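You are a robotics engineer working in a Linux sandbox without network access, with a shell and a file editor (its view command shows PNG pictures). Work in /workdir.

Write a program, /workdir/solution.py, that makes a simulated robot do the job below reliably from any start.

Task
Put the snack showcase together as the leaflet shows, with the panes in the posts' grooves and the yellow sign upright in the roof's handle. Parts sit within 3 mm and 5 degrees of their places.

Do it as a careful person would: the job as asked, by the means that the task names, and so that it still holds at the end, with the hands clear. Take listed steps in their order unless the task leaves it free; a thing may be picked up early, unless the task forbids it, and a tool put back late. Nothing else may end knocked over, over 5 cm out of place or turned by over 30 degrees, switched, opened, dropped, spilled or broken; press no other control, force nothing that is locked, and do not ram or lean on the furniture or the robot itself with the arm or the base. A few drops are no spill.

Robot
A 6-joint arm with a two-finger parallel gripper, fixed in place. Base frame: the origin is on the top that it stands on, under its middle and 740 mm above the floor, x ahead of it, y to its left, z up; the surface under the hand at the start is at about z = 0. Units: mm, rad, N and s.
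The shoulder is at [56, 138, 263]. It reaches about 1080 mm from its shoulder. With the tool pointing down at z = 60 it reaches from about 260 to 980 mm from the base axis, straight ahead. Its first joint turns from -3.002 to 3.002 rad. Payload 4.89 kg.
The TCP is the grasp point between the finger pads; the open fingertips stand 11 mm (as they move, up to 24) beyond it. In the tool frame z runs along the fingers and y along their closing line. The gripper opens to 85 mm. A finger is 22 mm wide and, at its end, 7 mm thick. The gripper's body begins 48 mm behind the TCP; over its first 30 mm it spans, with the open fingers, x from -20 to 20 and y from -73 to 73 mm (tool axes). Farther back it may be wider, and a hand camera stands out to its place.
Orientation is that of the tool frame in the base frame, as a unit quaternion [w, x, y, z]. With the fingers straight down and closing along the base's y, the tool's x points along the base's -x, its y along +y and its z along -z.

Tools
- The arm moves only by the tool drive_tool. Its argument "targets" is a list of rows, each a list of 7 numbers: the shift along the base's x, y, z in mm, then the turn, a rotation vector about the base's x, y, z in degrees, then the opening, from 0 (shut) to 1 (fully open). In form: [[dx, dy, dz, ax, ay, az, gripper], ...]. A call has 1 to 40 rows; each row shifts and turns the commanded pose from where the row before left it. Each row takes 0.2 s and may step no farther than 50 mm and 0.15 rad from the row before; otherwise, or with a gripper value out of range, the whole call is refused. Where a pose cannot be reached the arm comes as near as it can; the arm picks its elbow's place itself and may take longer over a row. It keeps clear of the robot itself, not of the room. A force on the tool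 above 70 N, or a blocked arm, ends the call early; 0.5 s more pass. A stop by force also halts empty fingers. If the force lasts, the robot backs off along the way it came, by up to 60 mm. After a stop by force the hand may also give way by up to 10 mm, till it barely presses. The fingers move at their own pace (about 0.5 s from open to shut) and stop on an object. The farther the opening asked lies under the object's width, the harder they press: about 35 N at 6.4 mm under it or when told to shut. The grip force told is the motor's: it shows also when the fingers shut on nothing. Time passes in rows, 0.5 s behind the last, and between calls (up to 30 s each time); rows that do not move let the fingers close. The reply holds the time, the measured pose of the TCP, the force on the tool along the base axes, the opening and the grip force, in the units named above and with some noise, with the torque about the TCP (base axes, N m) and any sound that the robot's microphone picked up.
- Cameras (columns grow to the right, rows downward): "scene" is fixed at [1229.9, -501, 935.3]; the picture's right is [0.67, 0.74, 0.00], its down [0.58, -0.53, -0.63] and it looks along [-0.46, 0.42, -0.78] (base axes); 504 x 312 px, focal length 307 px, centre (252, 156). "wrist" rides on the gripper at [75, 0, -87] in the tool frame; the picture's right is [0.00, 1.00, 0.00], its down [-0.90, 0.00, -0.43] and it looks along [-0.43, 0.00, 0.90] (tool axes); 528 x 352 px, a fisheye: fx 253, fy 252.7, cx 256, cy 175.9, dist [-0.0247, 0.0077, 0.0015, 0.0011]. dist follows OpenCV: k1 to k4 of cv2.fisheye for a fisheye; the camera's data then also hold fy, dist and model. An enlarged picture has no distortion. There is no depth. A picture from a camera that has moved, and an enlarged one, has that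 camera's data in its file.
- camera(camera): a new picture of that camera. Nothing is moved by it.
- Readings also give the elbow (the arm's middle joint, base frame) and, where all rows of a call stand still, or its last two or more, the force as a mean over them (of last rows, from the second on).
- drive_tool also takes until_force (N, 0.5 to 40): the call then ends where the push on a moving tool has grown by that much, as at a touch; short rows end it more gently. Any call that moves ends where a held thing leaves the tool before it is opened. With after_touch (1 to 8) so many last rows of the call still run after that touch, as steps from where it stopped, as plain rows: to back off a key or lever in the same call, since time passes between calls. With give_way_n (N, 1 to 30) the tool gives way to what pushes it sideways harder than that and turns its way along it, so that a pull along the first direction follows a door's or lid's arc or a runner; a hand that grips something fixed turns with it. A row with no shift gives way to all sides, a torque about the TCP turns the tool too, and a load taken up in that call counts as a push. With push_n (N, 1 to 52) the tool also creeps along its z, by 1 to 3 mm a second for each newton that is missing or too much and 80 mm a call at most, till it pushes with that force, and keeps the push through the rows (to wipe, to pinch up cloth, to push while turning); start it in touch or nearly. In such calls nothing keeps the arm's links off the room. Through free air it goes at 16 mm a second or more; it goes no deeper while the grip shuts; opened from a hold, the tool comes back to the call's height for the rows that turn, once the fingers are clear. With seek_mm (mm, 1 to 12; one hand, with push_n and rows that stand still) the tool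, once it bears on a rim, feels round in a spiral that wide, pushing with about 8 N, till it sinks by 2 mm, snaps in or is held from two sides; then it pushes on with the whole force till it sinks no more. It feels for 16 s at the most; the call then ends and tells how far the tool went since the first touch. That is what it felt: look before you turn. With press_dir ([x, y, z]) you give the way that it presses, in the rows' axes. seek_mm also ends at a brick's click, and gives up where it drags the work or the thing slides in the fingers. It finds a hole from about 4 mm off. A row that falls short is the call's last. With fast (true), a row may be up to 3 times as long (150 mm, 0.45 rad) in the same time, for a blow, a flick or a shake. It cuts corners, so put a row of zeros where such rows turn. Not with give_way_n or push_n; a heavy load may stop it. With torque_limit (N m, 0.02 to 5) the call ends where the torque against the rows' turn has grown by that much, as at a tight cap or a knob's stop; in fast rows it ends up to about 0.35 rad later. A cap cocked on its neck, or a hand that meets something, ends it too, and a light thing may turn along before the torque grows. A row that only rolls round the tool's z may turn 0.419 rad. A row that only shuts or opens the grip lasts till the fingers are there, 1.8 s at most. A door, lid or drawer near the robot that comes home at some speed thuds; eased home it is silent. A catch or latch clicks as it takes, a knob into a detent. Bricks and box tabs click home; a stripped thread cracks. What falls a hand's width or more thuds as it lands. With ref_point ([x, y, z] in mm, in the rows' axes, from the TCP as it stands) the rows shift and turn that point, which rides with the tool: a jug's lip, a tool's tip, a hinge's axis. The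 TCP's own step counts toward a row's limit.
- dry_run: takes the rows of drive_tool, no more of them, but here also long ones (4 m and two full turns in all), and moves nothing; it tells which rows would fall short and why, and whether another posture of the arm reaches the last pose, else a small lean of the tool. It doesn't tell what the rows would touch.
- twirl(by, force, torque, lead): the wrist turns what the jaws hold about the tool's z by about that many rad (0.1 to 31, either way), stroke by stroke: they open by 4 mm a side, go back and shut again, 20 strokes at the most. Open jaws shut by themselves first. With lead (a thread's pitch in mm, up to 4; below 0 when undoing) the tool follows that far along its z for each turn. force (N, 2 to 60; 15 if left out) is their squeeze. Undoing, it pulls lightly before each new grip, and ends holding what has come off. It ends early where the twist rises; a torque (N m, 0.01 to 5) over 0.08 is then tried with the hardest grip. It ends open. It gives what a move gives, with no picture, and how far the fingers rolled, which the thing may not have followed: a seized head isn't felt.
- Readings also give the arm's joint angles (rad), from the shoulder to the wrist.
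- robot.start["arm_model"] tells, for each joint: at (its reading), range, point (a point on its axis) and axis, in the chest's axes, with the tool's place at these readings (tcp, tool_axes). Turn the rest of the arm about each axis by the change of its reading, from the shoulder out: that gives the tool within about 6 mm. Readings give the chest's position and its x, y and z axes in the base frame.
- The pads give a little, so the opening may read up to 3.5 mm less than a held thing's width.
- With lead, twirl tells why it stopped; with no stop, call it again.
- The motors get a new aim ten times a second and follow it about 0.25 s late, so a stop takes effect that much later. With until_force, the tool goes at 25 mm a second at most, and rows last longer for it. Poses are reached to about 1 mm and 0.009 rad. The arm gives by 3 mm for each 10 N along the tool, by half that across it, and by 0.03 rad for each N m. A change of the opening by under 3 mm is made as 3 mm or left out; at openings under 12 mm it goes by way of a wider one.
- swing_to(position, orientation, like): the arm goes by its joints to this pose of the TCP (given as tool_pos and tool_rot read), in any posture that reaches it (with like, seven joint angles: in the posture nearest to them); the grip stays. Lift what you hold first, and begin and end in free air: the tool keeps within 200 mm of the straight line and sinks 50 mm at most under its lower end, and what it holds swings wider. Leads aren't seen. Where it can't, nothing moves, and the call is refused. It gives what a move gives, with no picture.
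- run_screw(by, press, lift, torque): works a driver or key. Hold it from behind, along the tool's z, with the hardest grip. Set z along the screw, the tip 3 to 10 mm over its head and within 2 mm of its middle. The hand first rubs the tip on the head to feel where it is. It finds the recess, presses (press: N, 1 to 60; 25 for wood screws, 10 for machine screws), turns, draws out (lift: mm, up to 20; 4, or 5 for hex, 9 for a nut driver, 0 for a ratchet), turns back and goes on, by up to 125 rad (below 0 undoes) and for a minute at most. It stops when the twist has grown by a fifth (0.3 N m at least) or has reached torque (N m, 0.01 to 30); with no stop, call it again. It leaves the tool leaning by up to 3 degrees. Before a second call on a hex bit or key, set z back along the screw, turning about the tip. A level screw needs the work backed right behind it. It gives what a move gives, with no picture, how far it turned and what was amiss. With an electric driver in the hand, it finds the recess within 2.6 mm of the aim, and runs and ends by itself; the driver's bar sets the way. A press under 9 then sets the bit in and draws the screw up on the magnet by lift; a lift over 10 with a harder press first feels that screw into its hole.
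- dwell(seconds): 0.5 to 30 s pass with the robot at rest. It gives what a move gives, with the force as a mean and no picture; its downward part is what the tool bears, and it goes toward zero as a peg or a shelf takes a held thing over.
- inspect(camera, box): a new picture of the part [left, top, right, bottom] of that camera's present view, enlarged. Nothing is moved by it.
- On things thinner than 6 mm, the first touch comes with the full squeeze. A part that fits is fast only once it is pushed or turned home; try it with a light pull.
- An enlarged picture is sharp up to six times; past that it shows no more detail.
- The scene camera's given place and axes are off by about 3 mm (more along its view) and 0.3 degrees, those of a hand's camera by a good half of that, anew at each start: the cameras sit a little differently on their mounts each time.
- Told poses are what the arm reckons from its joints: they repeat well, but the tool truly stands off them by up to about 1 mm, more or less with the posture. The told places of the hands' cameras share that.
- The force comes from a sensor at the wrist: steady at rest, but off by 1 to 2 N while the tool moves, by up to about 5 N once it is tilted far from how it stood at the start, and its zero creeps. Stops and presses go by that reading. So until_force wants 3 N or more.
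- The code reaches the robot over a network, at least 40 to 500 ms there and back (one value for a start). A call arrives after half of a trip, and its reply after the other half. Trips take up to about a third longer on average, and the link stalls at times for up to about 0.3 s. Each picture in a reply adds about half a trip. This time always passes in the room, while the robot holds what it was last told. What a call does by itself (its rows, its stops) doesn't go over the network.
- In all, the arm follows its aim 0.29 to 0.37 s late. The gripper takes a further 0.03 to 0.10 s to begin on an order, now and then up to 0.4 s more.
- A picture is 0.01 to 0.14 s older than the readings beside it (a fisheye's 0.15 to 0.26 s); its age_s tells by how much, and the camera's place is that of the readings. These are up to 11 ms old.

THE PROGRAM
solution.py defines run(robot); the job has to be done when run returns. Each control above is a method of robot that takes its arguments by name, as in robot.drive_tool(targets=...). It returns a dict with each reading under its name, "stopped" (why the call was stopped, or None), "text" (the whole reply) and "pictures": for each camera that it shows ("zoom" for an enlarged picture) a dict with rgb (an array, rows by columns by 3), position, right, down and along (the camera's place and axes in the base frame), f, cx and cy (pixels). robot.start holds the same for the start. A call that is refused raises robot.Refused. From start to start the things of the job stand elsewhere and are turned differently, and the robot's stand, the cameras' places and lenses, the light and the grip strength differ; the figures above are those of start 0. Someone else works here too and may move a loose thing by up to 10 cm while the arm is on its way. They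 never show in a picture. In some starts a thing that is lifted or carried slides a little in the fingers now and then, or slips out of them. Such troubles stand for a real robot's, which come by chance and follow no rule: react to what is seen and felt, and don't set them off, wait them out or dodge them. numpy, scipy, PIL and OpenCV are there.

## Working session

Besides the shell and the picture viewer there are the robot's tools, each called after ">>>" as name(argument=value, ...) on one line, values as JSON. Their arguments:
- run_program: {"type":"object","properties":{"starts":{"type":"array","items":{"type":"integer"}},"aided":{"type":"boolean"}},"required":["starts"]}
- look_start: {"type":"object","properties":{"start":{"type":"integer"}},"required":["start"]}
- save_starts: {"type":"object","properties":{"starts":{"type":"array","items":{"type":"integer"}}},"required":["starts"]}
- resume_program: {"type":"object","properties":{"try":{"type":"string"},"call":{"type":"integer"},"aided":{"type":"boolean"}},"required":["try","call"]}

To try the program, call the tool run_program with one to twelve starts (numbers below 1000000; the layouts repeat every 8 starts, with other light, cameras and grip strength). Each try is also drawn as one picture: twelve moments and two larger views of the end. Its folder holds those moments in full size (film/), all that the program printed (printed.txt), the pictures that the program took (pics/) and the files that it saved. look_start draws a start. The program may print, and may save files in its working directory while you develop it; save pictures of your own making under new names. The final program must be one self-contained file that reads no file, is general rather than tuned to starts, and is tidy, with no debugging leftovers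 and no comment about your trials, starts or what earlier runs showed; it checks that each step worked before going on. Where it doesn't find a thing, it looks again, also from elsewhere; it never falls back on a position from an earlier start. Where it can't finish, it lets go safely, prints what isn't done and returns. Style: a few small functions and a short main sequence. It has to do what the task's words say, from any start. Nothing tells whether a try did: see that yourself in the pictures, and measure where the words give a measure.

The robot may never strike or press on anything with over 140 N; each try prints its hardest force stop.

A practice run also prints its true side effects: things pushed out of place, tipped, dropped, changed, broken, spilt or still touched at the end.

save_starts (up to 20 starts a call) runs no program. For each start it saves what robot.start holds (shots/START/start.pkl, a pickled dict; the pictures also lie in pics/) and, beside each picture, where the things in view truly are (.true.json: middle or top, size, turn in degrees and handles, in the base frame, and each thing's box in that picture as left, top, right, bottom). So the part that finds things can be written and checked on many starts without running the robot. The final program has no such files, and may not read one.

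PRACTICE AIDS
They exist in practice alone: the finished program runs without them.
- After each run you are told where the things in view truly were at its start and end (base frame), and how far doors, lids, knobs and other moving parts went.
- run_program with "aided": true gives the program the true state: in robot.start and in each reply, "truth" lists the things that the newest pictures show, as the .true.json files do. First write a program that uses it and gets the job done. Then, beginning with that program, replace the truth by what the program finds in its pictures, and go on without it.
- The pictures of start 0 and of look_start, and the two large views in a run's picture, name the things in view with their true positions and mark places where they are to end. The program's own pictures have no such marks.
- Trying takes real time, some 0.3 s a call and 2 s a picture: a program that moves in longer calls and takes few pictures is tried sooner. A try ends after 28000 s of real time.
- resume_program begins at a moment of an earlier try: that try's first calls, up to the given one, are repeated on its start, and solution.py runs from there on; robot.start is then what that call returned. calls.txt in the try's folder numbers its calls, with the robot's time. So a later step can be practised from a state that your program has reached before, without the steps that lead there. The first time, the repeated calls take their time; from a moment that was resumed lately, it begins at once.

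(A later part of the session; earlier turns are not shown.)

View /workdir/tmp/m.png

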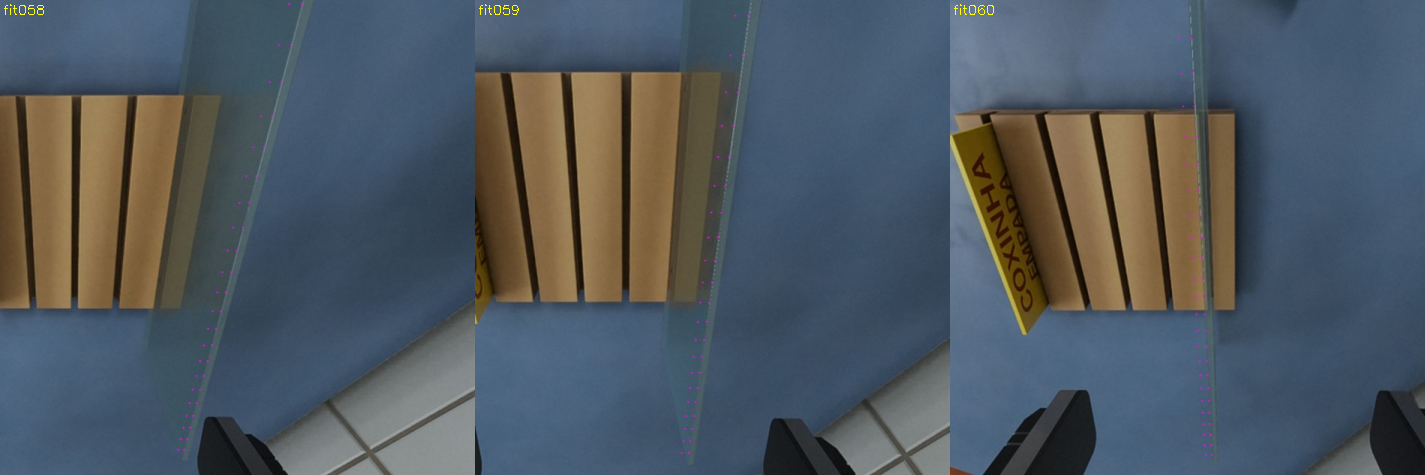

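```bash
cd /workdir && ls && wc -l src/* && cat build.sh && cat src/a_geom.py src/a_parts.py src/b_vision.py
```

```text
__pycache__
build.sh
dev.py
devtools.py
ev.py
lg.py
lib_explore.py
mont.py
pics
res.py
runs
shots
solution.py
src
src_v018
st.py
start0
sub.py
tmp
   78 src/a_geom.py
   90 src/a_parts.py
  205 src/b_vision.py
  155 src/c_arm.py
  198 src/d_find.py
   98 src/e_hunt.py
  335 src/f_job.py
   42 src/z_debug.py
 1201 total
#!/bin/bash
cd /workdir; cat src/a_geom.py src/a_parts.py src/b_vision.py src/c_arm.py src/d_find.py src/e_hunt.py src/f_job.py > solution.py
[ "$1" = final ] || cat src/z_debug.py >> solution.py
[ -n "$2" ] && cat $2 >> solution.py
python3 -m py_compile solution.py
"""Builds the snack showcase in the leaflet's order: pan, trays, posts, panes, roof, sign.

Poses are 4x4 matrices in the robot's base frame (mm, degrees). A part's own frame lies in the
middle of its top, x along its length and z up.
"""
from contextlib import suppress
from dataclasses import dataclass, field

import cv2
import numpy as np
from scipy.ndimage import gaussian_filter1d, map_coordinates, maximum_filter1d
from scipy.optimize import least_squares
from scipy.spatial.transform import Rotation


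class Trouble(Exception):
    """A step did not work, and may be tried again."""


class Stuck(Exception):
    """The job cannot go on."""


# ---------------------------------------------------------------- poses

def frame(x=0.0, y=0.0, z=0.0, rx=0.0, ry=0.0, rz=0.0):
    pose = np.eye(4)
    pose[:3, :3] = Rotation.from_rotvec([rx, ry, rz], degrees=True).as_matrix()
    pose[:3, 3] = x, y, z
    return pose


inv = np.linalg.inv


def moved(pose, points):
    return np.asarray(points, float) @ pose[:3, :3].T + pose[:3, 3]


def turn_of(pose):
    return Rotation.from_matrix(pose[:3, :3]).as_rotvec(degrees=True)


def numbers(pose):
    return np.r_[pose[:3, 3], turn_of(pose)]


def yaw_of(pose):
    return np.degrees(np.arctan2(-pose[0, 1], pose[1, 1]))


def tilt_of(pose):
    return np.degrees(np.arccos(np.clip(pose[2, 2], -1, 1)))


def apart(one, other):
    return np.linalg.norm(one[:3, 3] - other[:3, 3])


def raised(pose, height):
    return frame(z=height) @ pose


def hand(x=0.0, y=0.0, z=0.0, yaw=0.0, lean=0.0):
    """The tool pointing down, its camera on the -x side; a lean swings the fingers toward +x."""
    return frame(x, y, z, rz=yaw) @ frame(ry=180.0 - lean)


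def outline(length, width, x=0.0, y=0.0, z=0.0, corner=0.0):
    """The four sides of a level rectangle, and the middles of its corners if these are rounded."""
    a, b = length / 2, width / 2
    sides = [[(-a + corner, s * b, 0), (a - corner, s * b, 0)] for s in (-1, 1)]
    sides += [[(s * a, -b + corner, 0), (s * a, b - corner, 0)] for s in (-1, 1)]
    sides += [[(s * (a - 0.55 * corner), t * (b - 0.05 * corner), 0), (s * (a - 0.05 * corner), t * (b - 0.55 * corner), 0)]
              for s in (-1, 1) for t in (-1, 1) if corner]
    return np.array(sides) + (x, y, z)


# ---------------------------------------------------------------- the robot and the parts

CAMERA = frame(75, 0, -86.7, ry=-25.47) @ frame(rz=90)
FULL_GAP = 85.3
FOLDED, STRETCHED = 160.0, 806.0         # the least and the greatest span from shoulder to wrist
ELBOW_ROOM = 190.0                       # how far the elbow may swing out toward the wall on the left
PLATE_FRONT, PLATE_SIDE = 150.0, -215.0  # the robot's own foot plate overhangs the table up to here


@dataclass(eq=False)
class Part:
    name: str
    size: tuple
    rests: float                # the height of its own frame where it waits
    edges: np.ndarray           # seen from above
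    close_edges: np.ndarray = None    # seen once the hand is at it, if they are others
    spacing: float = 4.0        # of the points at which the edges are checked from close by
    colour: str = ""
    lookout: int = 0            # where the search for it begins
    turns: tuple = (0, 180)     # about its z, after which it is the same
    grasps: tuple = ()          # poses of the tool in the part's frame
    gap: float = FULL_GAP       # the opening with which the fingers come and go
    sinks: float = 0.0          # how far it goes down past the first edge that it can meet

    def __post_init__(self):
        self.close_edges = self.edges if self.close_edges is None else self.close_edges
        self.corners = np.vstack([outline(*self.size[:2], z=z)[:2] for z in (0, -self.size[2])]).reshape(-1, 3)

    def same_poses(self, pose):
        return [pose @ frame(rz=turn) for turn in self.turns]


def upright(xs, ys, top, bottom):
    return np.array([[(x, y, top), (x, y, bottom)] for x in xs for y in ys], float)


def pane(name, length):
    return Part(name, (length, 4, 127), 133, outline(length, 4)[:2],
                grasps=(hand(z=-15, lean=15), hand(-30, z=-5, lean=22)), gap=16, sinks=130)


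SOCKETS = [(x, y) for y in (-80, 80) for x in (130, -130)]
FINGERS = np.array([edge for y in (-42.6, 42.6) for edge in (
    [(-11, y, -24), (-11, y, 6)], [(-8, y, 10.4), (8, y, 10.4)], [(11, y * 1.02, 10.4), (11, y * 1.16, 10.4)])])
HAND = np.vstack([outline(40, 146, z=-48), outline(30, 50, 80, z=-65), outline(80, 80, z=-120), outline(90, 90, z=-200)])

BASE = Part("base", (293.7, 193.7, 52), 52,
            np.vstack([outline(293.7, 193.7), outline(196.4, 96.8)] + [outline(20.9, 20.9, *at) for at in SOCKETS]),
            colour="steel", lookout=1)
BLOCK = Part("post block", (230, 44, 24), 24, outline(230, 44), colour="wood", lookout=1)
RACK = Part("pane rack", (140, 170, 26), 26,
            np.vstack([outline(140, 170)] + [outline(140, 4.8, y=y)[:2] for y in range(-66, 67, 33)]),
            colour="wood", lookout=2)
PAN = Part("water pan", (190, 90, 28), 28, outline(190, 90, z=-6, corner=8),
           colour="steel", grasps=(hand(5, 0, 4, lean=-20), hand(5, 0, 4, lean=-30)), gap=30, sinks=30)
TRAY_RIM = outline(71, 129, z=-0.8, corner=8)
TRAY = Part("tray", (72, 130, 20), 20, TRAY_RIM, np.vstack([TRAY_RIM, outline(70.4, 110, z=-17.9)[2:3]]),
            colour="steel", lookout=2, gap=20, sinks=5,
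            grasps=tuple(hand(0, y, z, lean=lean) for y in (-63.5, 63.5) for z, lean in ((11, 0), (13.5, 20))))
POST = Part("post", (20, 20, 160), 164,
            np.vstack([outline(8, 8), upright([-10], (-10, 10), -40, -160), outline(20, 20, z=-160)[2:3]]
                      + [outline(6, 6, x, y) for x in (-7, 7) for y in (-7, 7)]),
            spacing=1.5, turns=(0, 90, -90, 180), gap=40, sinks=30,
            grasps=(hand(z=-22), hand(-18, z=-15, lean=50), hand(18.5, z=-15, lean=-55)))
LYING_POST = Part("post", (157.5, 20, 20), 20, np.vstack([outline(157.5, 20), outline(95, 5)[:2]]), turns=(0,), gap=40,
                  grasps=tuple(hand(x, 0, 8, yaw) for x in (0, -20, 20, -40, 40, -60, 60) for yaw in (0, 180)))
POST_IN_LYING = frame(78.75, 0, -10, ry=90)
SHORT_PANE, LONG_PANE = PANES = pane("short pane", 150), pane("long pane", 250)
SIGN = Part("sign", (130, 3, 60), 66, np.vstack([outline(130, 3), upright((-65, 65), [-1.5], 0, -40)]),
            np.vstack([outline(130, 3), upright([-65], (-1.5, 1.5), 0, -60), outline(130, 3, z=-60)[2:3]]),
            spacing=0.25, turns=(0,),
            grasps=(hand(-10, z=-8), hand(z=-3, lean=20)), gap=16, sinks=14)
ROOF = Part("roof", (292, 192, 13), 13, np.vstack([outline(292, 192), outline(70, 22, z=24)]),
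            colour="red", grasps=(hand(4, 0, 29, lean=-20),), gap=46, sinks=8)
SHEETS = (*PANES, SIGN)
HOLDERS = {POST: BLOCK, SHORT_PANE: RACK, LONG_PANE: RACK, SIGN: RACK}
SPOTS = {POST: [frame(x, 0, 140) for x in (90, 30, -30, -90)], SIGN: [frame(0, -66, 40)],
         SHORT_PANE: [frame(0, y, 107) for y in (-33, 0)], LONG_PANE: [frame(0, y, 107) for y in (33, 66)]}
TRAY_TOPS = 72.0

# Each part with its place in the base's frame.
PLAN = [(PAN, frame(z=-2)),
        *[(TRAY, frame(x, 0, 20)) for x in (0, -79, 79)],
        *[(POST, frame(x, y, 130)) for x, y in SOCKETS],
        *[(SHORT_PANE, frame(x, 0, 127, rz=90)) for x in (-130, 130)],
        *[(LONG_PANE, frame(0, y, 127)) for y in (80, -80)],
        (ROOF, frame(z=133)),
        (SIGN, frame(z=206))]


# ---------------------------------------------------------------- fitting edge models to pictures

class View:
    """A picture from the hand, with its camera's pose corrected by the calibrated mount."""

    def __init__(self, picture, mount, gap, tool=None):
        told = np.eye(4)
        told[:3] = np.column_stack([picture[key] for key in ("right", "down", "along", "position")])
        self.lens, self.tool = picture, told @ inv(CAMERA) if tool is None else tool
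        self.camera, self.hidden = self.tool @ CAMERA @ mount, gripper_boxes(self.tool, gap)
        self.image = cv2.GaussianBlur(np.sqrt(picture["rgb"].astype(np.float32) + 8) * 16, (0, 0), 0.6)

    def project(self, points):
        return project(self.lens, self.camera, points)

    def sample(self, pixels):
        flat = pixels.reshape(len(pixels), -1, 2).astype(np.float32)
        colours = cv2.remap(self.image, flat, None, cv2.INTER_LINEAR, borderMode=cv2.BORDER_REPLICATE)
        return colours.reshape(*pixels.shape[:-1], 3)

    def shows(self, points, boxes=()):
        """Which points lie inside the picture and behind none of the boxes (pose, low, high)."""
        pixels = self.project(points)
        seen = np.all((pixels > 3) & (pixels < np.array(self.image.shape[1::-1]) - 4), -1)
        for pose, low, high in [*self.hidden, *boxes]:
            eye, ends = moved(inv(pose), self.camera[:3, 3]), moved(inv(pose), points.reshape(-1, 3))
            cuts = (np.array([low, high]) - eye)[:, None] / (ends - eye + 1e-9)
            seen &= (cuts.min(0).max(-1).clip(0) > cuts.max(0).min(-1).clip(None, 1)).reshape(seen.shape)
        return seen


def project(lens, camera, points):
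    x, y, z = np.moveaxis(moved(inv(camera), points), -1, 0)
    if "dist" in lens:
        off_axis = np.maximum(np.hypot(x, y), 1e-9)
        angle = np.arctan2(off_axis, z)
        scale = angle * np.polyval([*lens["dist"][::-1], 1.0], angle ** 2) / off_axis
    else:
        scale = 1 / np.maximum(z, 1e-3)
    return np.stack([lens["f"] * x * scale + lens["cx"], lens.get("fy", lens["f"]) * y * scale + lens["cy"]], -1) - 0.5


def gripper_boxes(tool, gap):
    """What of the hand itself can stand in the camera's way."""
    tip, inner = fingertip(gap) + 1, gap / 2 - 1
    boxes = [(tool, (-40, -75, -120), (21, 75, -46))]
    knuckle = np.linspace((inner + 28, tip - 43), (68, -54), 4)
    for side in (tool, tool @ frame(rz=180)):
        boxes += [(side, (-12, inner, -60), (12, inner + 10, tip)),
                  (side, (-12, inner, -60), (12, inner + 19, tip - 12)),
                  (side, (-20, max(inner - 22, min(inner, 10)), -60), (20, inner + 20, tip - 42))]
        boxes += [(side, (-14, inner, -60), (14, y, z)) for y, z in knuckle]
    return boxes


def fingertip(gap):
    """How far the fingertips stand beyond the TCP."""
    return np.sqrt(57.15 ** 2 - (gap / 2 - 5.4) ** 2) - 33.0


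def dots(edges, spacing):
    """Points along the edges, the stretch of edge that each stands for, and that edge's index."""
    points, stretches, owners = [], [], []
    for index, (a, b) in enumerate(edges):
        count = int(np.clip(np.linalg.norm(b - a) / spacing, 2, 24))
        points.append(a + np.outer((np.arange(count) + 1) / (count + 1), b - a))
        stretches.append(np.tile((b - a) / (count + 1), (count, 1)))
        owners += [index] * count
    return np.vstack(points), np.vstack(stretches), np.array(owners)


class Probe:
    """The contrast across a model's edges in one view, as far to each side as `spans` can move them."""
    STEP = 0.5

    def __init__(self, view, edges, pose, spans, boxes=(), spacing=5.0):
        points, stretches, owners = dots(edges, spacing)
        seen = view.shows(moved(pose, points), boxes)
        if seen.sum() < 4:
            raise Trouble("too little of it is in view")
        self.view, self.points, self.owners = view, points[seen], owners[seen]
        self.pixels = view.project(moved(pose, self.points))
        along = (view.project(moved(pose, self.points + stretches[seen] / 100)) - self.pixels) * 100
        length = np.linalg.norm(along, axis=1, keepdims=True) + 1e-9
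        self.normals = along[:, ::-1] * (1, -1) / length
        self.slopes = np.stack([self.offsets(pose @ frame(*step)) * 100 for step in np.eye(6) / 100], -1)
        self.reach = int(min((np.abs(self.slopes) @ spans).max(), 120)) + 8
        across = np.arange(-self.reach, self.reach + 0.1, self.STEP)
        strip = (self.pixels[:, None, None] + across[:, None, None] * self.normals[:, None, None]
                 + np.linspace(-0.5, 0.5, 15)[:, None] * (along / length * length.clip(4, 24))[:, None, None])
        change = gaussian_filter1d(view.sample(strip).mean(2), 1.2, axis=1, order=1) / self.STEP
        self.contrast = np.linalg.norm(change, axis=-1)
        self.grain = np.clip(np.percentile(self.contrast, 30), 0.3, 1.2)

    def offsets(self, pose):
        return np.sum((self.view.project(moved(pose, self.points)) - self.pixels) * self.normals, -1)

    def votes(self, steps, blur):
        """How well the edges are backed after each of these small steps of the pose."""
        strength = self.contrast / (self.contrast + 8 * self.grain)
        strength = maximum_filter1d(strength, 2 * int(blur / self.STEP) + 1, axis=1)
        total = np.zeros(len(steps))
        for row, slope in zip(strength, self.slopes):
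            total += row.take(((steps @ slope + self.reach) / self.STEP + 0.5).astype(int), mode="clip")
        return total

    def peaks(self, width):
        """The offset of the best edge near each point, and whether there is one."""
        c = self.contrast
        across = np.arange(1, c.shape[1] - 1) * self.STEP - self.reach
        tops = (c[:, 1:-1] >= c[:, :-2]) & (c[:, 1:-1] > c[:, 2:]) & (c[:, 1:-1] > 3 * self.grain)
        worth = tops * c[:, 1:-1] * np.exp(-0.5 * (across / width) ** 2)
        best, rows = worth.argmax(1), np.arange(len(c))
        left, middle, right = (c[rows, best + k] for k in range(3))
        fine = 0.5 * (left - right) / np.minimum(left - 2 * middle + right, -1e-6)
        return across[best] + fine.clip(-1, 1) * self.STEP, tops[rows, best] & (np.abs(across[best]) < 2.5 * width)


def search(views, edges, pose, spans, **options):
    """The best pose on a grid of steps within `spans`, and that grid's pitch."""
    probes = [Probe(view, edges, pose, spans, **options) for view in views]
    gains = np.sqrt(np.mean(np.vstack([p.slopes for p in probes]) ** 2, 0))
    pitch = 0.8
    while np.prod(2 * np.ceil(spans * gains / pitch) + 1) > 60000:
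        pitch *= 1.15
    counts = np.ceil(spans * gains / pitch).astype(int)
    axes = [np.linspace(-span, span, 2 * count + 1) for span, count in zip(spans, counts)]
    steps = np.stack(np.meshgrid(*axes), -1).reshape(-1, 6)
    best = steps[np.argmax(sum(p.votes(steps, 0.6 * pitch) for p in probes) - 0.3 * steps ** 2 @ (spans + 1e-3) ** -2)]
    return pose @ frame(*best), spans / np.maximum(counts, 1)


def fit(views, edges, pose, spans, slack=0.0, **options):
    """The pose near `pose` at which the edges match the views, and the share of them that do.

    `spans` (x, y, z, rx, ry, rz) are searched; `slack` is given only to the final adjustment.
    """
    spans = np.array(spans, float)
    pose, pitch = search(views, edges, pose, spans, **options)
    pose, _ = search(views, edges, pose, np.minimum(spans, 2.5 * pitch), **options)
    prior, total = 1 / np.maximum(spans + slack, 1e-4) ** 2, np.zeros(6)
    for width in (2.0, 1.5, 1.2, 1.0):
        probes = [Probe(view, edges, pose, np.zeros(6), **options) for view in views]
        offsets, found = np.hstack([p.peaks(width) for p in probes])
        slopes, step = np.vstack([p.slopes for p in probes]), np.zeros(6)
        for _ in range(4):
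            weights = found / (1 + ((offsets - slopes @ step) / (0.5 * width)) ** 2)
            step = np.linalg.solve((slopes.T * weights) @ slopes + np.diag(prior),
                                   (slopes.T * weights) @ offsets - prior * total)
        pose, total = pose @ frame(*step), total + step
    return pose, np.mean(found * (np.abs(offsets - slopes @ step) < 1.2))


# ---------------------------------------------------------------- spotting things by colour

CELL = 3.0
MAP_X, MAP_Y = np.meshgrid(np.arange(60, 1300, CELL), np.arange(-520, 400, CELL))


def colour_maps(view, height):
    """The view laid flat on a level plane, as maps of how well each cell fits each material."""
    points = np.stack([MAP_X, MAP_Y, np.full_like(MAP_X, height)], -1)
    seen = view.shows(points)
    r, g, b = np.moveaxis(2 * np.log(cv2.GaussianBlur(view.sample(view.project(points)), (0, 0), 0.7)), -1, 0)
    warm, green = r - b, g - (r + b) / 2
    table = seen & (warm <= np.percentile(warm[seen], 30)) if seen.any() else ~seen
    warm, green = warm - np.median(warm[table]), green - np.median(green[table])

    def over(value, low, high):
        return np.clip((value - low) / (high - low), 0, 1).astype(np.float32) * seen

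    thing = over(warm, 0.2, 0.33)
    return {"thing": thing + np.float32(0.5) * ~seen,
            "steel": thing * over(warm, 0.85, 0.7) * over(abs(green), 0.11, 0.07),
            "wood": thing * over(green, 0.0, 0.04) * np.maximum(over(warm, 0.65, 0.8), over(green, 0.04, 0.08)),
            "red": thing * over(green, -0.05, -0.1)}


def spot(view, part):
    """Level poses at which a patch of the part's colour and size lies in the view, the best first."""
    maps, (length, width) = colour_maps(view, part.rests), part.size[:2]
    rows, columns = MAP_X.shape
    side = int(np.hypot(rows, columns))

    def box(image, margin):
        size = [2 * int(round((extent / 2 + margin) / CELL - 0.5)) + 1 for extent in (length, width)]
        return cv2.boxFilter(image, -1, size, normalize=False), size[0] * size[1]

    yaws, scores = np.arange(-90, 90, 4.0), []
    for yaw in yaws:
        turn = cv2.getRotationMatrix2D((columns / 2, rows / 2), yaw, 1)
        turn[:, 2] += (side - columns) / 2, (side - rows) / 2
        own, thing = (cv2.warpAffine(maps[key], turn, (side, side), borderValue=0.5 * (key == "thing"))
                      for key in (part.colour, "wood" if part.colour == "wood" else "thing"))
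        (inside, cells), (near, few), (far, many) = box(own, -2), box(thing, 5), box(thing, 14)
        score = inside / cells - (far - near) / (many - few)
        scores.append(cv2.warpAffine(score, turn, (columns, rows), flags=cv2.WARP_INVERSE_MAP))
    best, turns, found = np.max(scores, 0), np.argmax(scores, 0), []
    while best.max() > 0.45 and len(found) < 6:
        cell = np.unravel_index(best.argmax(), best.shape)
        found.append((best[cell], frame(MAP_X[cell], MAP_Y[cell], part.rests, rz=yaws[turns[cell]])))
        best[np.hypot(MAP_X - MAP_X[cell], MAP_Y - MAP_Y[cell]) < 0.9 * min(length, width) + 10] = 0
    return found
```

```bash
cd /workdir && cat src/c_arm.py src/d_find.py
```

```text
# ---------------------------------------------------------------- the arm

def posture(tool):
    """The arm's swivel, its elbow's y and its stretch from shoulder to wrist for a pose of the tool."""
    wrist = moved(tool, (0, 0, -242)) - (60, 0, 263)
    swivel = np.degrees(np.arctan2(wrist[1], wrist[0]) - np.arcsin(min(134 / np.hypot(*wrist[:2]), 1)))
    link = np.cross(tool[:3, 2], frame(rz=swivel)[:3, 1])
    x, _, z = moved(frame(rz=-swivel), wrist - 100 * link / np.linalg.norm(link))
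    stretch = np.hypot(x, z)
    pitch = np.arctan2(x, z) - np.arccos(min((425 ** 2 + stretch ** 2 - 392 ** 2) / (850 * stretch), 1))
    return swivel, moved(frame(rz=swivel), (425 * min(np.sin(pitch), 0), 138, 0))[1], stretch


def reachable(tool):
    swivel, elbow, stretch = posture(tool)
    return FOLDED < stretch < STRETCHED and elbow < ELBOW_ROOM and abs(heading(tool) - swivel) < 172


def in_reach(tool):
    """The pose itself, or the nearest one that neither overstretches the arm nor swings its elbow to the wall."""
    outward = tool[:2, 3] / np.linalg.norm(tool[:2, 3])
    while posture(tool)[2] > STRETCHED:
        tool = frame(*-outward) @ tool
    while posture(tool)[1] > ELBOW_ROOM:
        tool = frame(*outward) @ tool
    return tool


def heading(tool):
    """The tool's yaw, counted the way round that the wrist can turn."""
    swivel = posture(tool)[0]
    return swivel + (yaw_of(tool) - swivel + 180) % 360 - 180


def path(start, end, step):
    """Poses from start to end, about a step apart, gently begun and ended."""
    yaws = heading(start), heading(end)
    tilts = [turn_of(frame(rz=-yaw) @ pose @ inv(hand())) for yaw, pose in zip(yaws, (start, end))]
    angle = np.hypot(yaws[1] - yaws[0], np.linalg.norm(tilts[1] - tilts[0]))
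    count = int(np.ceil(1.15 * max(apart(start, end) / step, angle / min(7.5, step / 4)) - 1e-3))
    for k in np.arange(1, count + 1) / count:
        share = 0.7 * k + 0.3 * k * k * (3 - 2 * k)
        place, yaw, tilt = (a + (b - a) * share for a, b in ((start[:3, 3], end[:3, 3]), yaws, tilts))
        yield in_reach(frame(*place, rz=yaw) @ frame(0, 0, 0, *tilt) @ hand())


class Arm:
    """Moves the tool to absolute poses and takes calibrated pictures."""

    def __init__(self, robot):
        self.robot, self.opening = robot, 1.0
        self.held, self.hold = None, None    # the part in the fingers and its pose in the tool's frame
        self.left_at = None                  # where the tool was when a part last left it
        self.skyline = 182.0                 # the top of the tallest thing that the hand passes over
        self.leftmost = 110.0                # how near the leaflet and the wall the hand may go to look
        self.mount = np.eye(4)
        self.read(robot.start)

    def read(self, reply):
        w, x, y, z = reply["tool_rot"]
        self.tool = frame(*reply["tool_pos"], *Rotation.from_quat([x, y, z, w]).as_rotvec(degrees=True))
        self.force, self.moment = np.array(reply["ft_force"]), np.array(reply["moment"])
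        self.gap, self.stopped = reply["finger_gap"], reply["stopped"]

    def drive(self, rows, **options):
        try:
            self.read(self.robot.drive_tool(targets=[[*map(float, row), self.opening] for row in rows], **options))
        except self.robot.Refused as refusal:
            raise Trouble(f"the move was refused ({refusal})")
        if self.held and self.gap < 1:
            self.held, self.left_at = None, self.tool
            raise Trouble("it slipped out of the fingers")

    def follow(self, poses, step, rest=0, **options):
        """Moves by way of each pose; tells whether the tool got to the last."""
        way = [self.tool]
        for pose in poses:
            for stop in path(way[-1], pose, step):
                way += [stop] if apart(way[-1], stop) < 49 else path(way[-1], stop, 20)
        way += [way[-1]] * rest
        for first in range(0, len(way) - 1, 40):
            piece = way[first:first + 41]
            self.drive([[*(b[:3, 3] - a[:3, 3]), *turn_of(b @ inv(a))] for a, b in zip(piece, piece[1:])], **options)
            if self.stopped or apart(self.tool, piece[-1]) > 6:
                note("   short", numbers(self.tool)[:3], numbers(piece[-1])[:3]) if not self.stopped else 0
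                return False
        return True

    def go(self, *poses, step=45.0, rest=0):
        """Through free air, by way of each pose."""
        if not self.follow(poses, step, rest) and not self.stopped and apart(self.tool, in_reach(poses[-1])) < 40:
            self.follow(poses[-1:], step, rest)
        if self.stopped or apart(self.tool, in_reach(poses[-1])) > 20:
            raise Trouble(f"the arm did not get there ({self.stopped or 'out of reach'})")

    def feel(self, *poses, force=5.0, step=4.0):
        """Slowly by way of each pose; tells whether the tool touched something first."""
        return not self.follow(poses, step, until_force=force)

    def settle(self, pose, points=((0, 0, 0),)):
        """Brings these points of the tool exactly to their places; a short run-up frees sticking joints."""
        for within in np.linspace(0.35, 0.9, 8):
            errors = np.abs(moved(pose, points) - moved(self.tool, points)).max(0)
            if np.all(errors < (within, within, 1.5)):
                return
            self.follow([frame(z=6, rz=0.2) @ pose, pose], 16, rest=1, until_force=12)
            if self.stopped:
                raise Trouble("it met something on the way down")

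    def grip(self, gap):
        self.opening = float(gap / FULL_GAP)
        self.drive([[0] * 6] * 2)

    def seek(self):
        """Feels round for the opening that the held part has missed."""
        self.drive([[0] * 6] * 2, push_n=9, seek_mm=4, press_dir=[0, 0, -1])

    def look(self, edges=None, margin=20):
        """A picture from the hand, enlarged round these edges if any are given."""
        if edges is None:
            picture = self.robot.camera(camera="wrist")["pictures"]["wrist"]
        else:
            whole = View(self.robot.start["pictures"]["wrist"], self.mount, self.gap, self.tool)
            points = dots(edges, 5)[0]
            seen = whole.shows(points)
            if not seen.any():
                raise Trouble("it is out of view")
            pixels, limit = whole.project(points[seen]), np.array(whole.image.shape[1::-1]) - 1
            low = np.clip(pixels.min(0) - margin, 0, limit - 60)
            high = np.clip(pixels.max(0) + margin, low + 40, limit)
            picture = self.robot.inspect(camera="wrist", box=[int(value) for value in (*low, *high)])["pictures"]["zoom"]
        view = View(picture, self.mount, self.gap)
        self.tool = view.tool
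        return view


def bulk(arm):
    """Points on the hand and its load, in the tool's frame."""
    load = [moved(arm.hold, outline(*arm.held.size[:2], z=-arm.held.size[2]))] if arm.held else []
    return dots(np.vstack([HAND, outline(22, 22, z=24), *load]), 15)[0]


def overhead(arm, tool, skyline):
    """The pose, raised if need be till the hand and its load are above the skyline."""
    return raised(tool, max(skyline + 15 - moved(tool, bulk(arm))[:, 2].min(), 0))


def travel(arm, tool, skyline=None):
    """Up, across above the skyline, and down to the pose."""
    way = []
    if np.linalg.norm(tool[:2, 3] - arm.tool[:2, 3]) > 25 or abs(heading(tool) - heading(arm.tool)) > 15:
        way = [overhead(arm, pose, skyline or arm.skyline) for pose in (arm.tool, tool)]
    arm.go(*way, tool, step=35 if arm.held else 45, rest=2)


# ---------------------------------------------------------------- finding things

LOOKOUTS = [in_reach(hand(x, y, z, lean=lean)) for y in (-100, -260, 40)
            for x, z, lean in ((400, 430, -15), (640, 430, 0), (860, 400, 10))]


@dataclass
class Site:
    """What is known of the work place."""
    arm: Arm
    base: np.ndarray = None
    origin: np.ndarray = None                    # where the latest part was taken from
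    bare: np.ndarray = None                      # a spot on the table that has been cleared
    blocked: list = field(default_factory=list)  # poses of the tool in which the fingers met something
    seen: dict = field(default_factory=dict)     # where things were last measured
    built: list = field(default_factory=list)    # the parts that are in, with their places
    stock: dict = field(default_factory=lambda: {part: list(spots) for part, spots in SPOTS.items()})


def box_of(part, pose, margin=1):
    return pose, part.corners.min(0) - margin, part.corners.max(0) + margin


def covers(site):
    """Boxes round the parts that can hide the base."""
    arm = site.arm
    boxes = [box_of(part, site.base @ place) for part, place in site.built if part in (TRAY, POST)]
    return boxes + ([box_of(arm.held, arm.tool @ arm.hold)] if arm.held else [])


def face(arm, pose, distance, yaw, lean=0.0, slant=14.0):
    """Brings the camera to where it sees the pose's origin clear of the fingers."""
    tool = hand(yaw=yaw, lean=lean)
    ray = (tool @ frame(ry=-slant))[:3, 2]
    tool = frame(*(pose[:3, 3] - distance * ray - moved(tool, CAMERA[:3, 3]))) @ tool
    tool[1, 3] = min(tool[1, 3], arm.leftmost)
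    travel(arm, overhead(arm, tool, arm.skyline))


def levelled(pose, height):
    return frame(*pose[:2, 3], height, rz=yaw_of(pose))


def measure(arm, edges, pose, spans, slack=(0, 0, 1.5, 0.3, 0.3, 0), **options):
    view = arm.look(moved(pose, edges), margin=12 + spans[0])
    return fit([view], edges, pose, spans, np.array(slack), **options)


def look_over(site, part, pose):
    """Measures a thing from above, leaning out from the robot's foot where it lies close to that."""
    lean, slant = (-20, 22) if pose[0, 3] < 430 else (0, 14)
    aside = 110 if part is BLOCK else 240 if site.arm.held is ROOF else 0    # to see past the posts or the roof
    face(site.arm, pose @ frame(y=-aside), 150 + 0.65 * max(part.size[:2]), yaw_of(pose), lean, slant)
    return measure(site.arm, part.edges, pose, (20, 20, 0, 0, 0, 7), boxes=covers(site) if part is BASE else ())


def candidates(view, part):
    """Rough poses of the part in a view: the clear ones from near to far, then the doubtful ones."""
    found = []
    for score, pose in spot(view, part):
        if part is RACK:
            pose = max((pose @ frame(rz=turn) for turn in (0, 90, -90, 180)), key=lambda p: sign_colour(view, p))
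        try:
            score += fit([view], part.edges[:4], pose, (16, 16, 0, 0, 0, 6))[1]
        except Trouble:
            continue
        if score > 1.2:
            found.append((np.hypot(*pose[:2, 3]) if score > 1.45 else 1e4 / score, pose))
    return [pose for _, pose in sorted(found, key=lambda pair: pair[0])]


def sign_colour(view, rack):
    """How yellow it is where the sign would stand in this rack."""
    points = moved(rack, [(x, y, 30) for x in range(-50, 51, 10) for y in range(-90, -40, 2)])
    red, green, blue = np.log(view.sample(view.project(points))).T
    return np.percentile(green - blue, 90)


def sightings(site, part):
    """Rough poses of a thing: where it was last seen, then from one lookout after another."""
    if part in site.seen:
        yield site.seen[part]
    for tool in [LOOKOUTS[part.lookout]] + LOOKOUTS:
        travel(site.arm, tool)
        yield from candidates(site.arm.look(), part)[:3]


def find(site, part):
    """The measured pose of a thing that stands on the table."""
    for rough in sightings(site, part):
        try:
            pose, support = look_over(site, part, rough)
        except Trouble:
            continue
        if support > (0.55 if part is RACK else 0.7):
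            site.seen[part] = levelled(pose, part.rests)
            return site.seen[part]
    raise Trouble(f"no {part.name} is to be seen")


def see_post(site, guess):
    travel(site.arm, frame(*guess[:3, 3], rz=(yaw_of(guess) + 45) % 90 - 45) @ hand(z=45))
    guess = frame(*guess[:3, 3], rz=yaw_of(site.arm.tool))
    pose, support = measure(site.arm, POST.close_edges, guess, (14, 10, 0, 0, 0, 3), (0, 0, 1, 1, 1, 0),
                            spacing=POST.spacing, boxes=[box_of(BASE, site.base)])
    return levelled(pose, guess[2, 3]), support


def see_sheet(site, part, guess):
    """A pane or the sign may lean a little in its slot. A pane's ends are too faint to be measured."""
    height = part.size[2]
    for aside in (-70, -35, 60):
        face(site.arm, guess @ frame(y=aside), 180, yaw_of(guess), 10)
        pose, support = measure(site.arm, part.edges, guess, (20 * (part is SIGN), 5, 0, 0, 0, 0), (0, 0, 1, 2, 0.3, 0.3))
        if support > 0.75:
            break
    along, across, _ = (inv(guess) @ pose)[:3, 3]
    return guess @ frame(along, 0, -height, rx=-np.degrees(across / height)) @ frame(z=height), support


def views_of(arm, pose, distance, edges):
    """Pictures of the edges from three sides."""
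    views, yaw = [], (yaw_of(pose) + 90) % 180 - 90
    for x, y in ((0.1, -0.35), (-0.3, 0), (0.1, 0.35)):
        aim = frame(*pose[:3, 3], rz=yaw) @ frame(x * distance, y * distance)
        face(arm, aim, distance, yaw, -20 * (aim[0, 3] < 430), 8)
        views.append(arm.look(moved(pose, edges)))
    return views


def survey(site, part, guess):
    """Measures a part's whole pose."""
    views = views_of(site.arm, guess, 140 + 0.65 * max(part.size[:2]), part.edges)
    return fit(views, part.edges, guess, (5, 5, 4, 2, 3, 2), 1.0)


def see(site, part, guess):
    """The measured pose of a part that stands about as guessed, or None if it is not there."""
    if part is POST:
        pose, support = see_post(site, guess)
    else:
        pose, support = (see_sheet if part in SHEETS else survey)(site, part, guess)
    note("see", part.name, numbers(inv(guess) @ pose), support)
    return pose if support > 0.68 else None


def locate(site, part):
    """The pose of the next part of this kind, on the table or in its holder."""
    if part not in HOLDERS:
        return find(site, part)
    holder, spots = find(site, HOLDERS[part]), site.stock[part]
    for _ in range(len(spots)):
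        pose = see(site, part, holder @ spots[0])
        if pose is not None:
            return pose
        spots.append(spots.pop(0))
    raise Trouble(f"no {part.name} is to be seen")


def base_stayed(site):
    """Tells from above the next place whether the base is still where it was."""
    pose, support = fit([site.arm.look()], BASE.edges, site.base, (5, 5, 0, 0, 0, 2), np.array((0, 0, 1, 0, 0, 0)),
                        boxes=covers(site))
    note("base", numbers(inv(site.base) @ pose), support)
    return support > 0.55 and apart(levelled(pose, BASE.rests), site.base) < 2.2


def calibrate_wrist(arm, base):
    """Finds how the camera sits on its mount, from the fingers and from the base seen from three sides."""
    sights = []
    for yaw in (90, 0, -90):
        face(arm, base, 360 if yaw == 0 else 300, yaw_of(base) + yaw)
        view = arm.look(moved(base, BASE.edges))
        pose, support = fit([view], BASE.edges, base, (9, 9, 7, 0, 0, 2))
        if support < 0.7:
            raise Trouble("the base is no longer where it was")
        sights.append((view, BASE.edges, pose))
    face(arm, base, 290, yaw_of(base) - 90, slant=30)
    view = arm.look(moved(arm.tool, FINGERS * (1, 0.95, 1) + (12, 0, 0)))
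    view.hidden = []
    sights.append((view, FINGERS, fit([view], FINGERS, view.tool, (4, 4, 7, 0, 0, 0), 0.5, spacing=1.5)[0]))
    probes = [Probe(view, edges, pose, np.zeros(6), spacing=5 if edges is BASE.edges else 0.8)
              for view, edges, pose in sights]
    peaks = [probe.peaks(1.5) for probe in probes]

    def misfit(x):
        parts = [x[:3] / 4, x[3:6] / 0.4, x[9:11] / 0.1, [x[8] / 0.2]]
        for probe, (offsets, found) in zip(probes, peaks):
            probe.view.camera = probe.view.tool @ CAMERA @ frame(*x[:6])
            pose = probe.view.tool if probe is probes[-1] else base @ frame(*x[6:])
            parts.append((probe.offsets(pose) - offsets)[found] * (0.5 if probe is probes[-1] else 1))
        return np.concatenate(parts)

    best = least_squares(misfit, np.zeros(12), loss="soft_l1", f_scale=0.3).x
    arm.mount = frame(*best[:6])
    return levelled(base @ frame(*best[6:]), BASE.rests)
```

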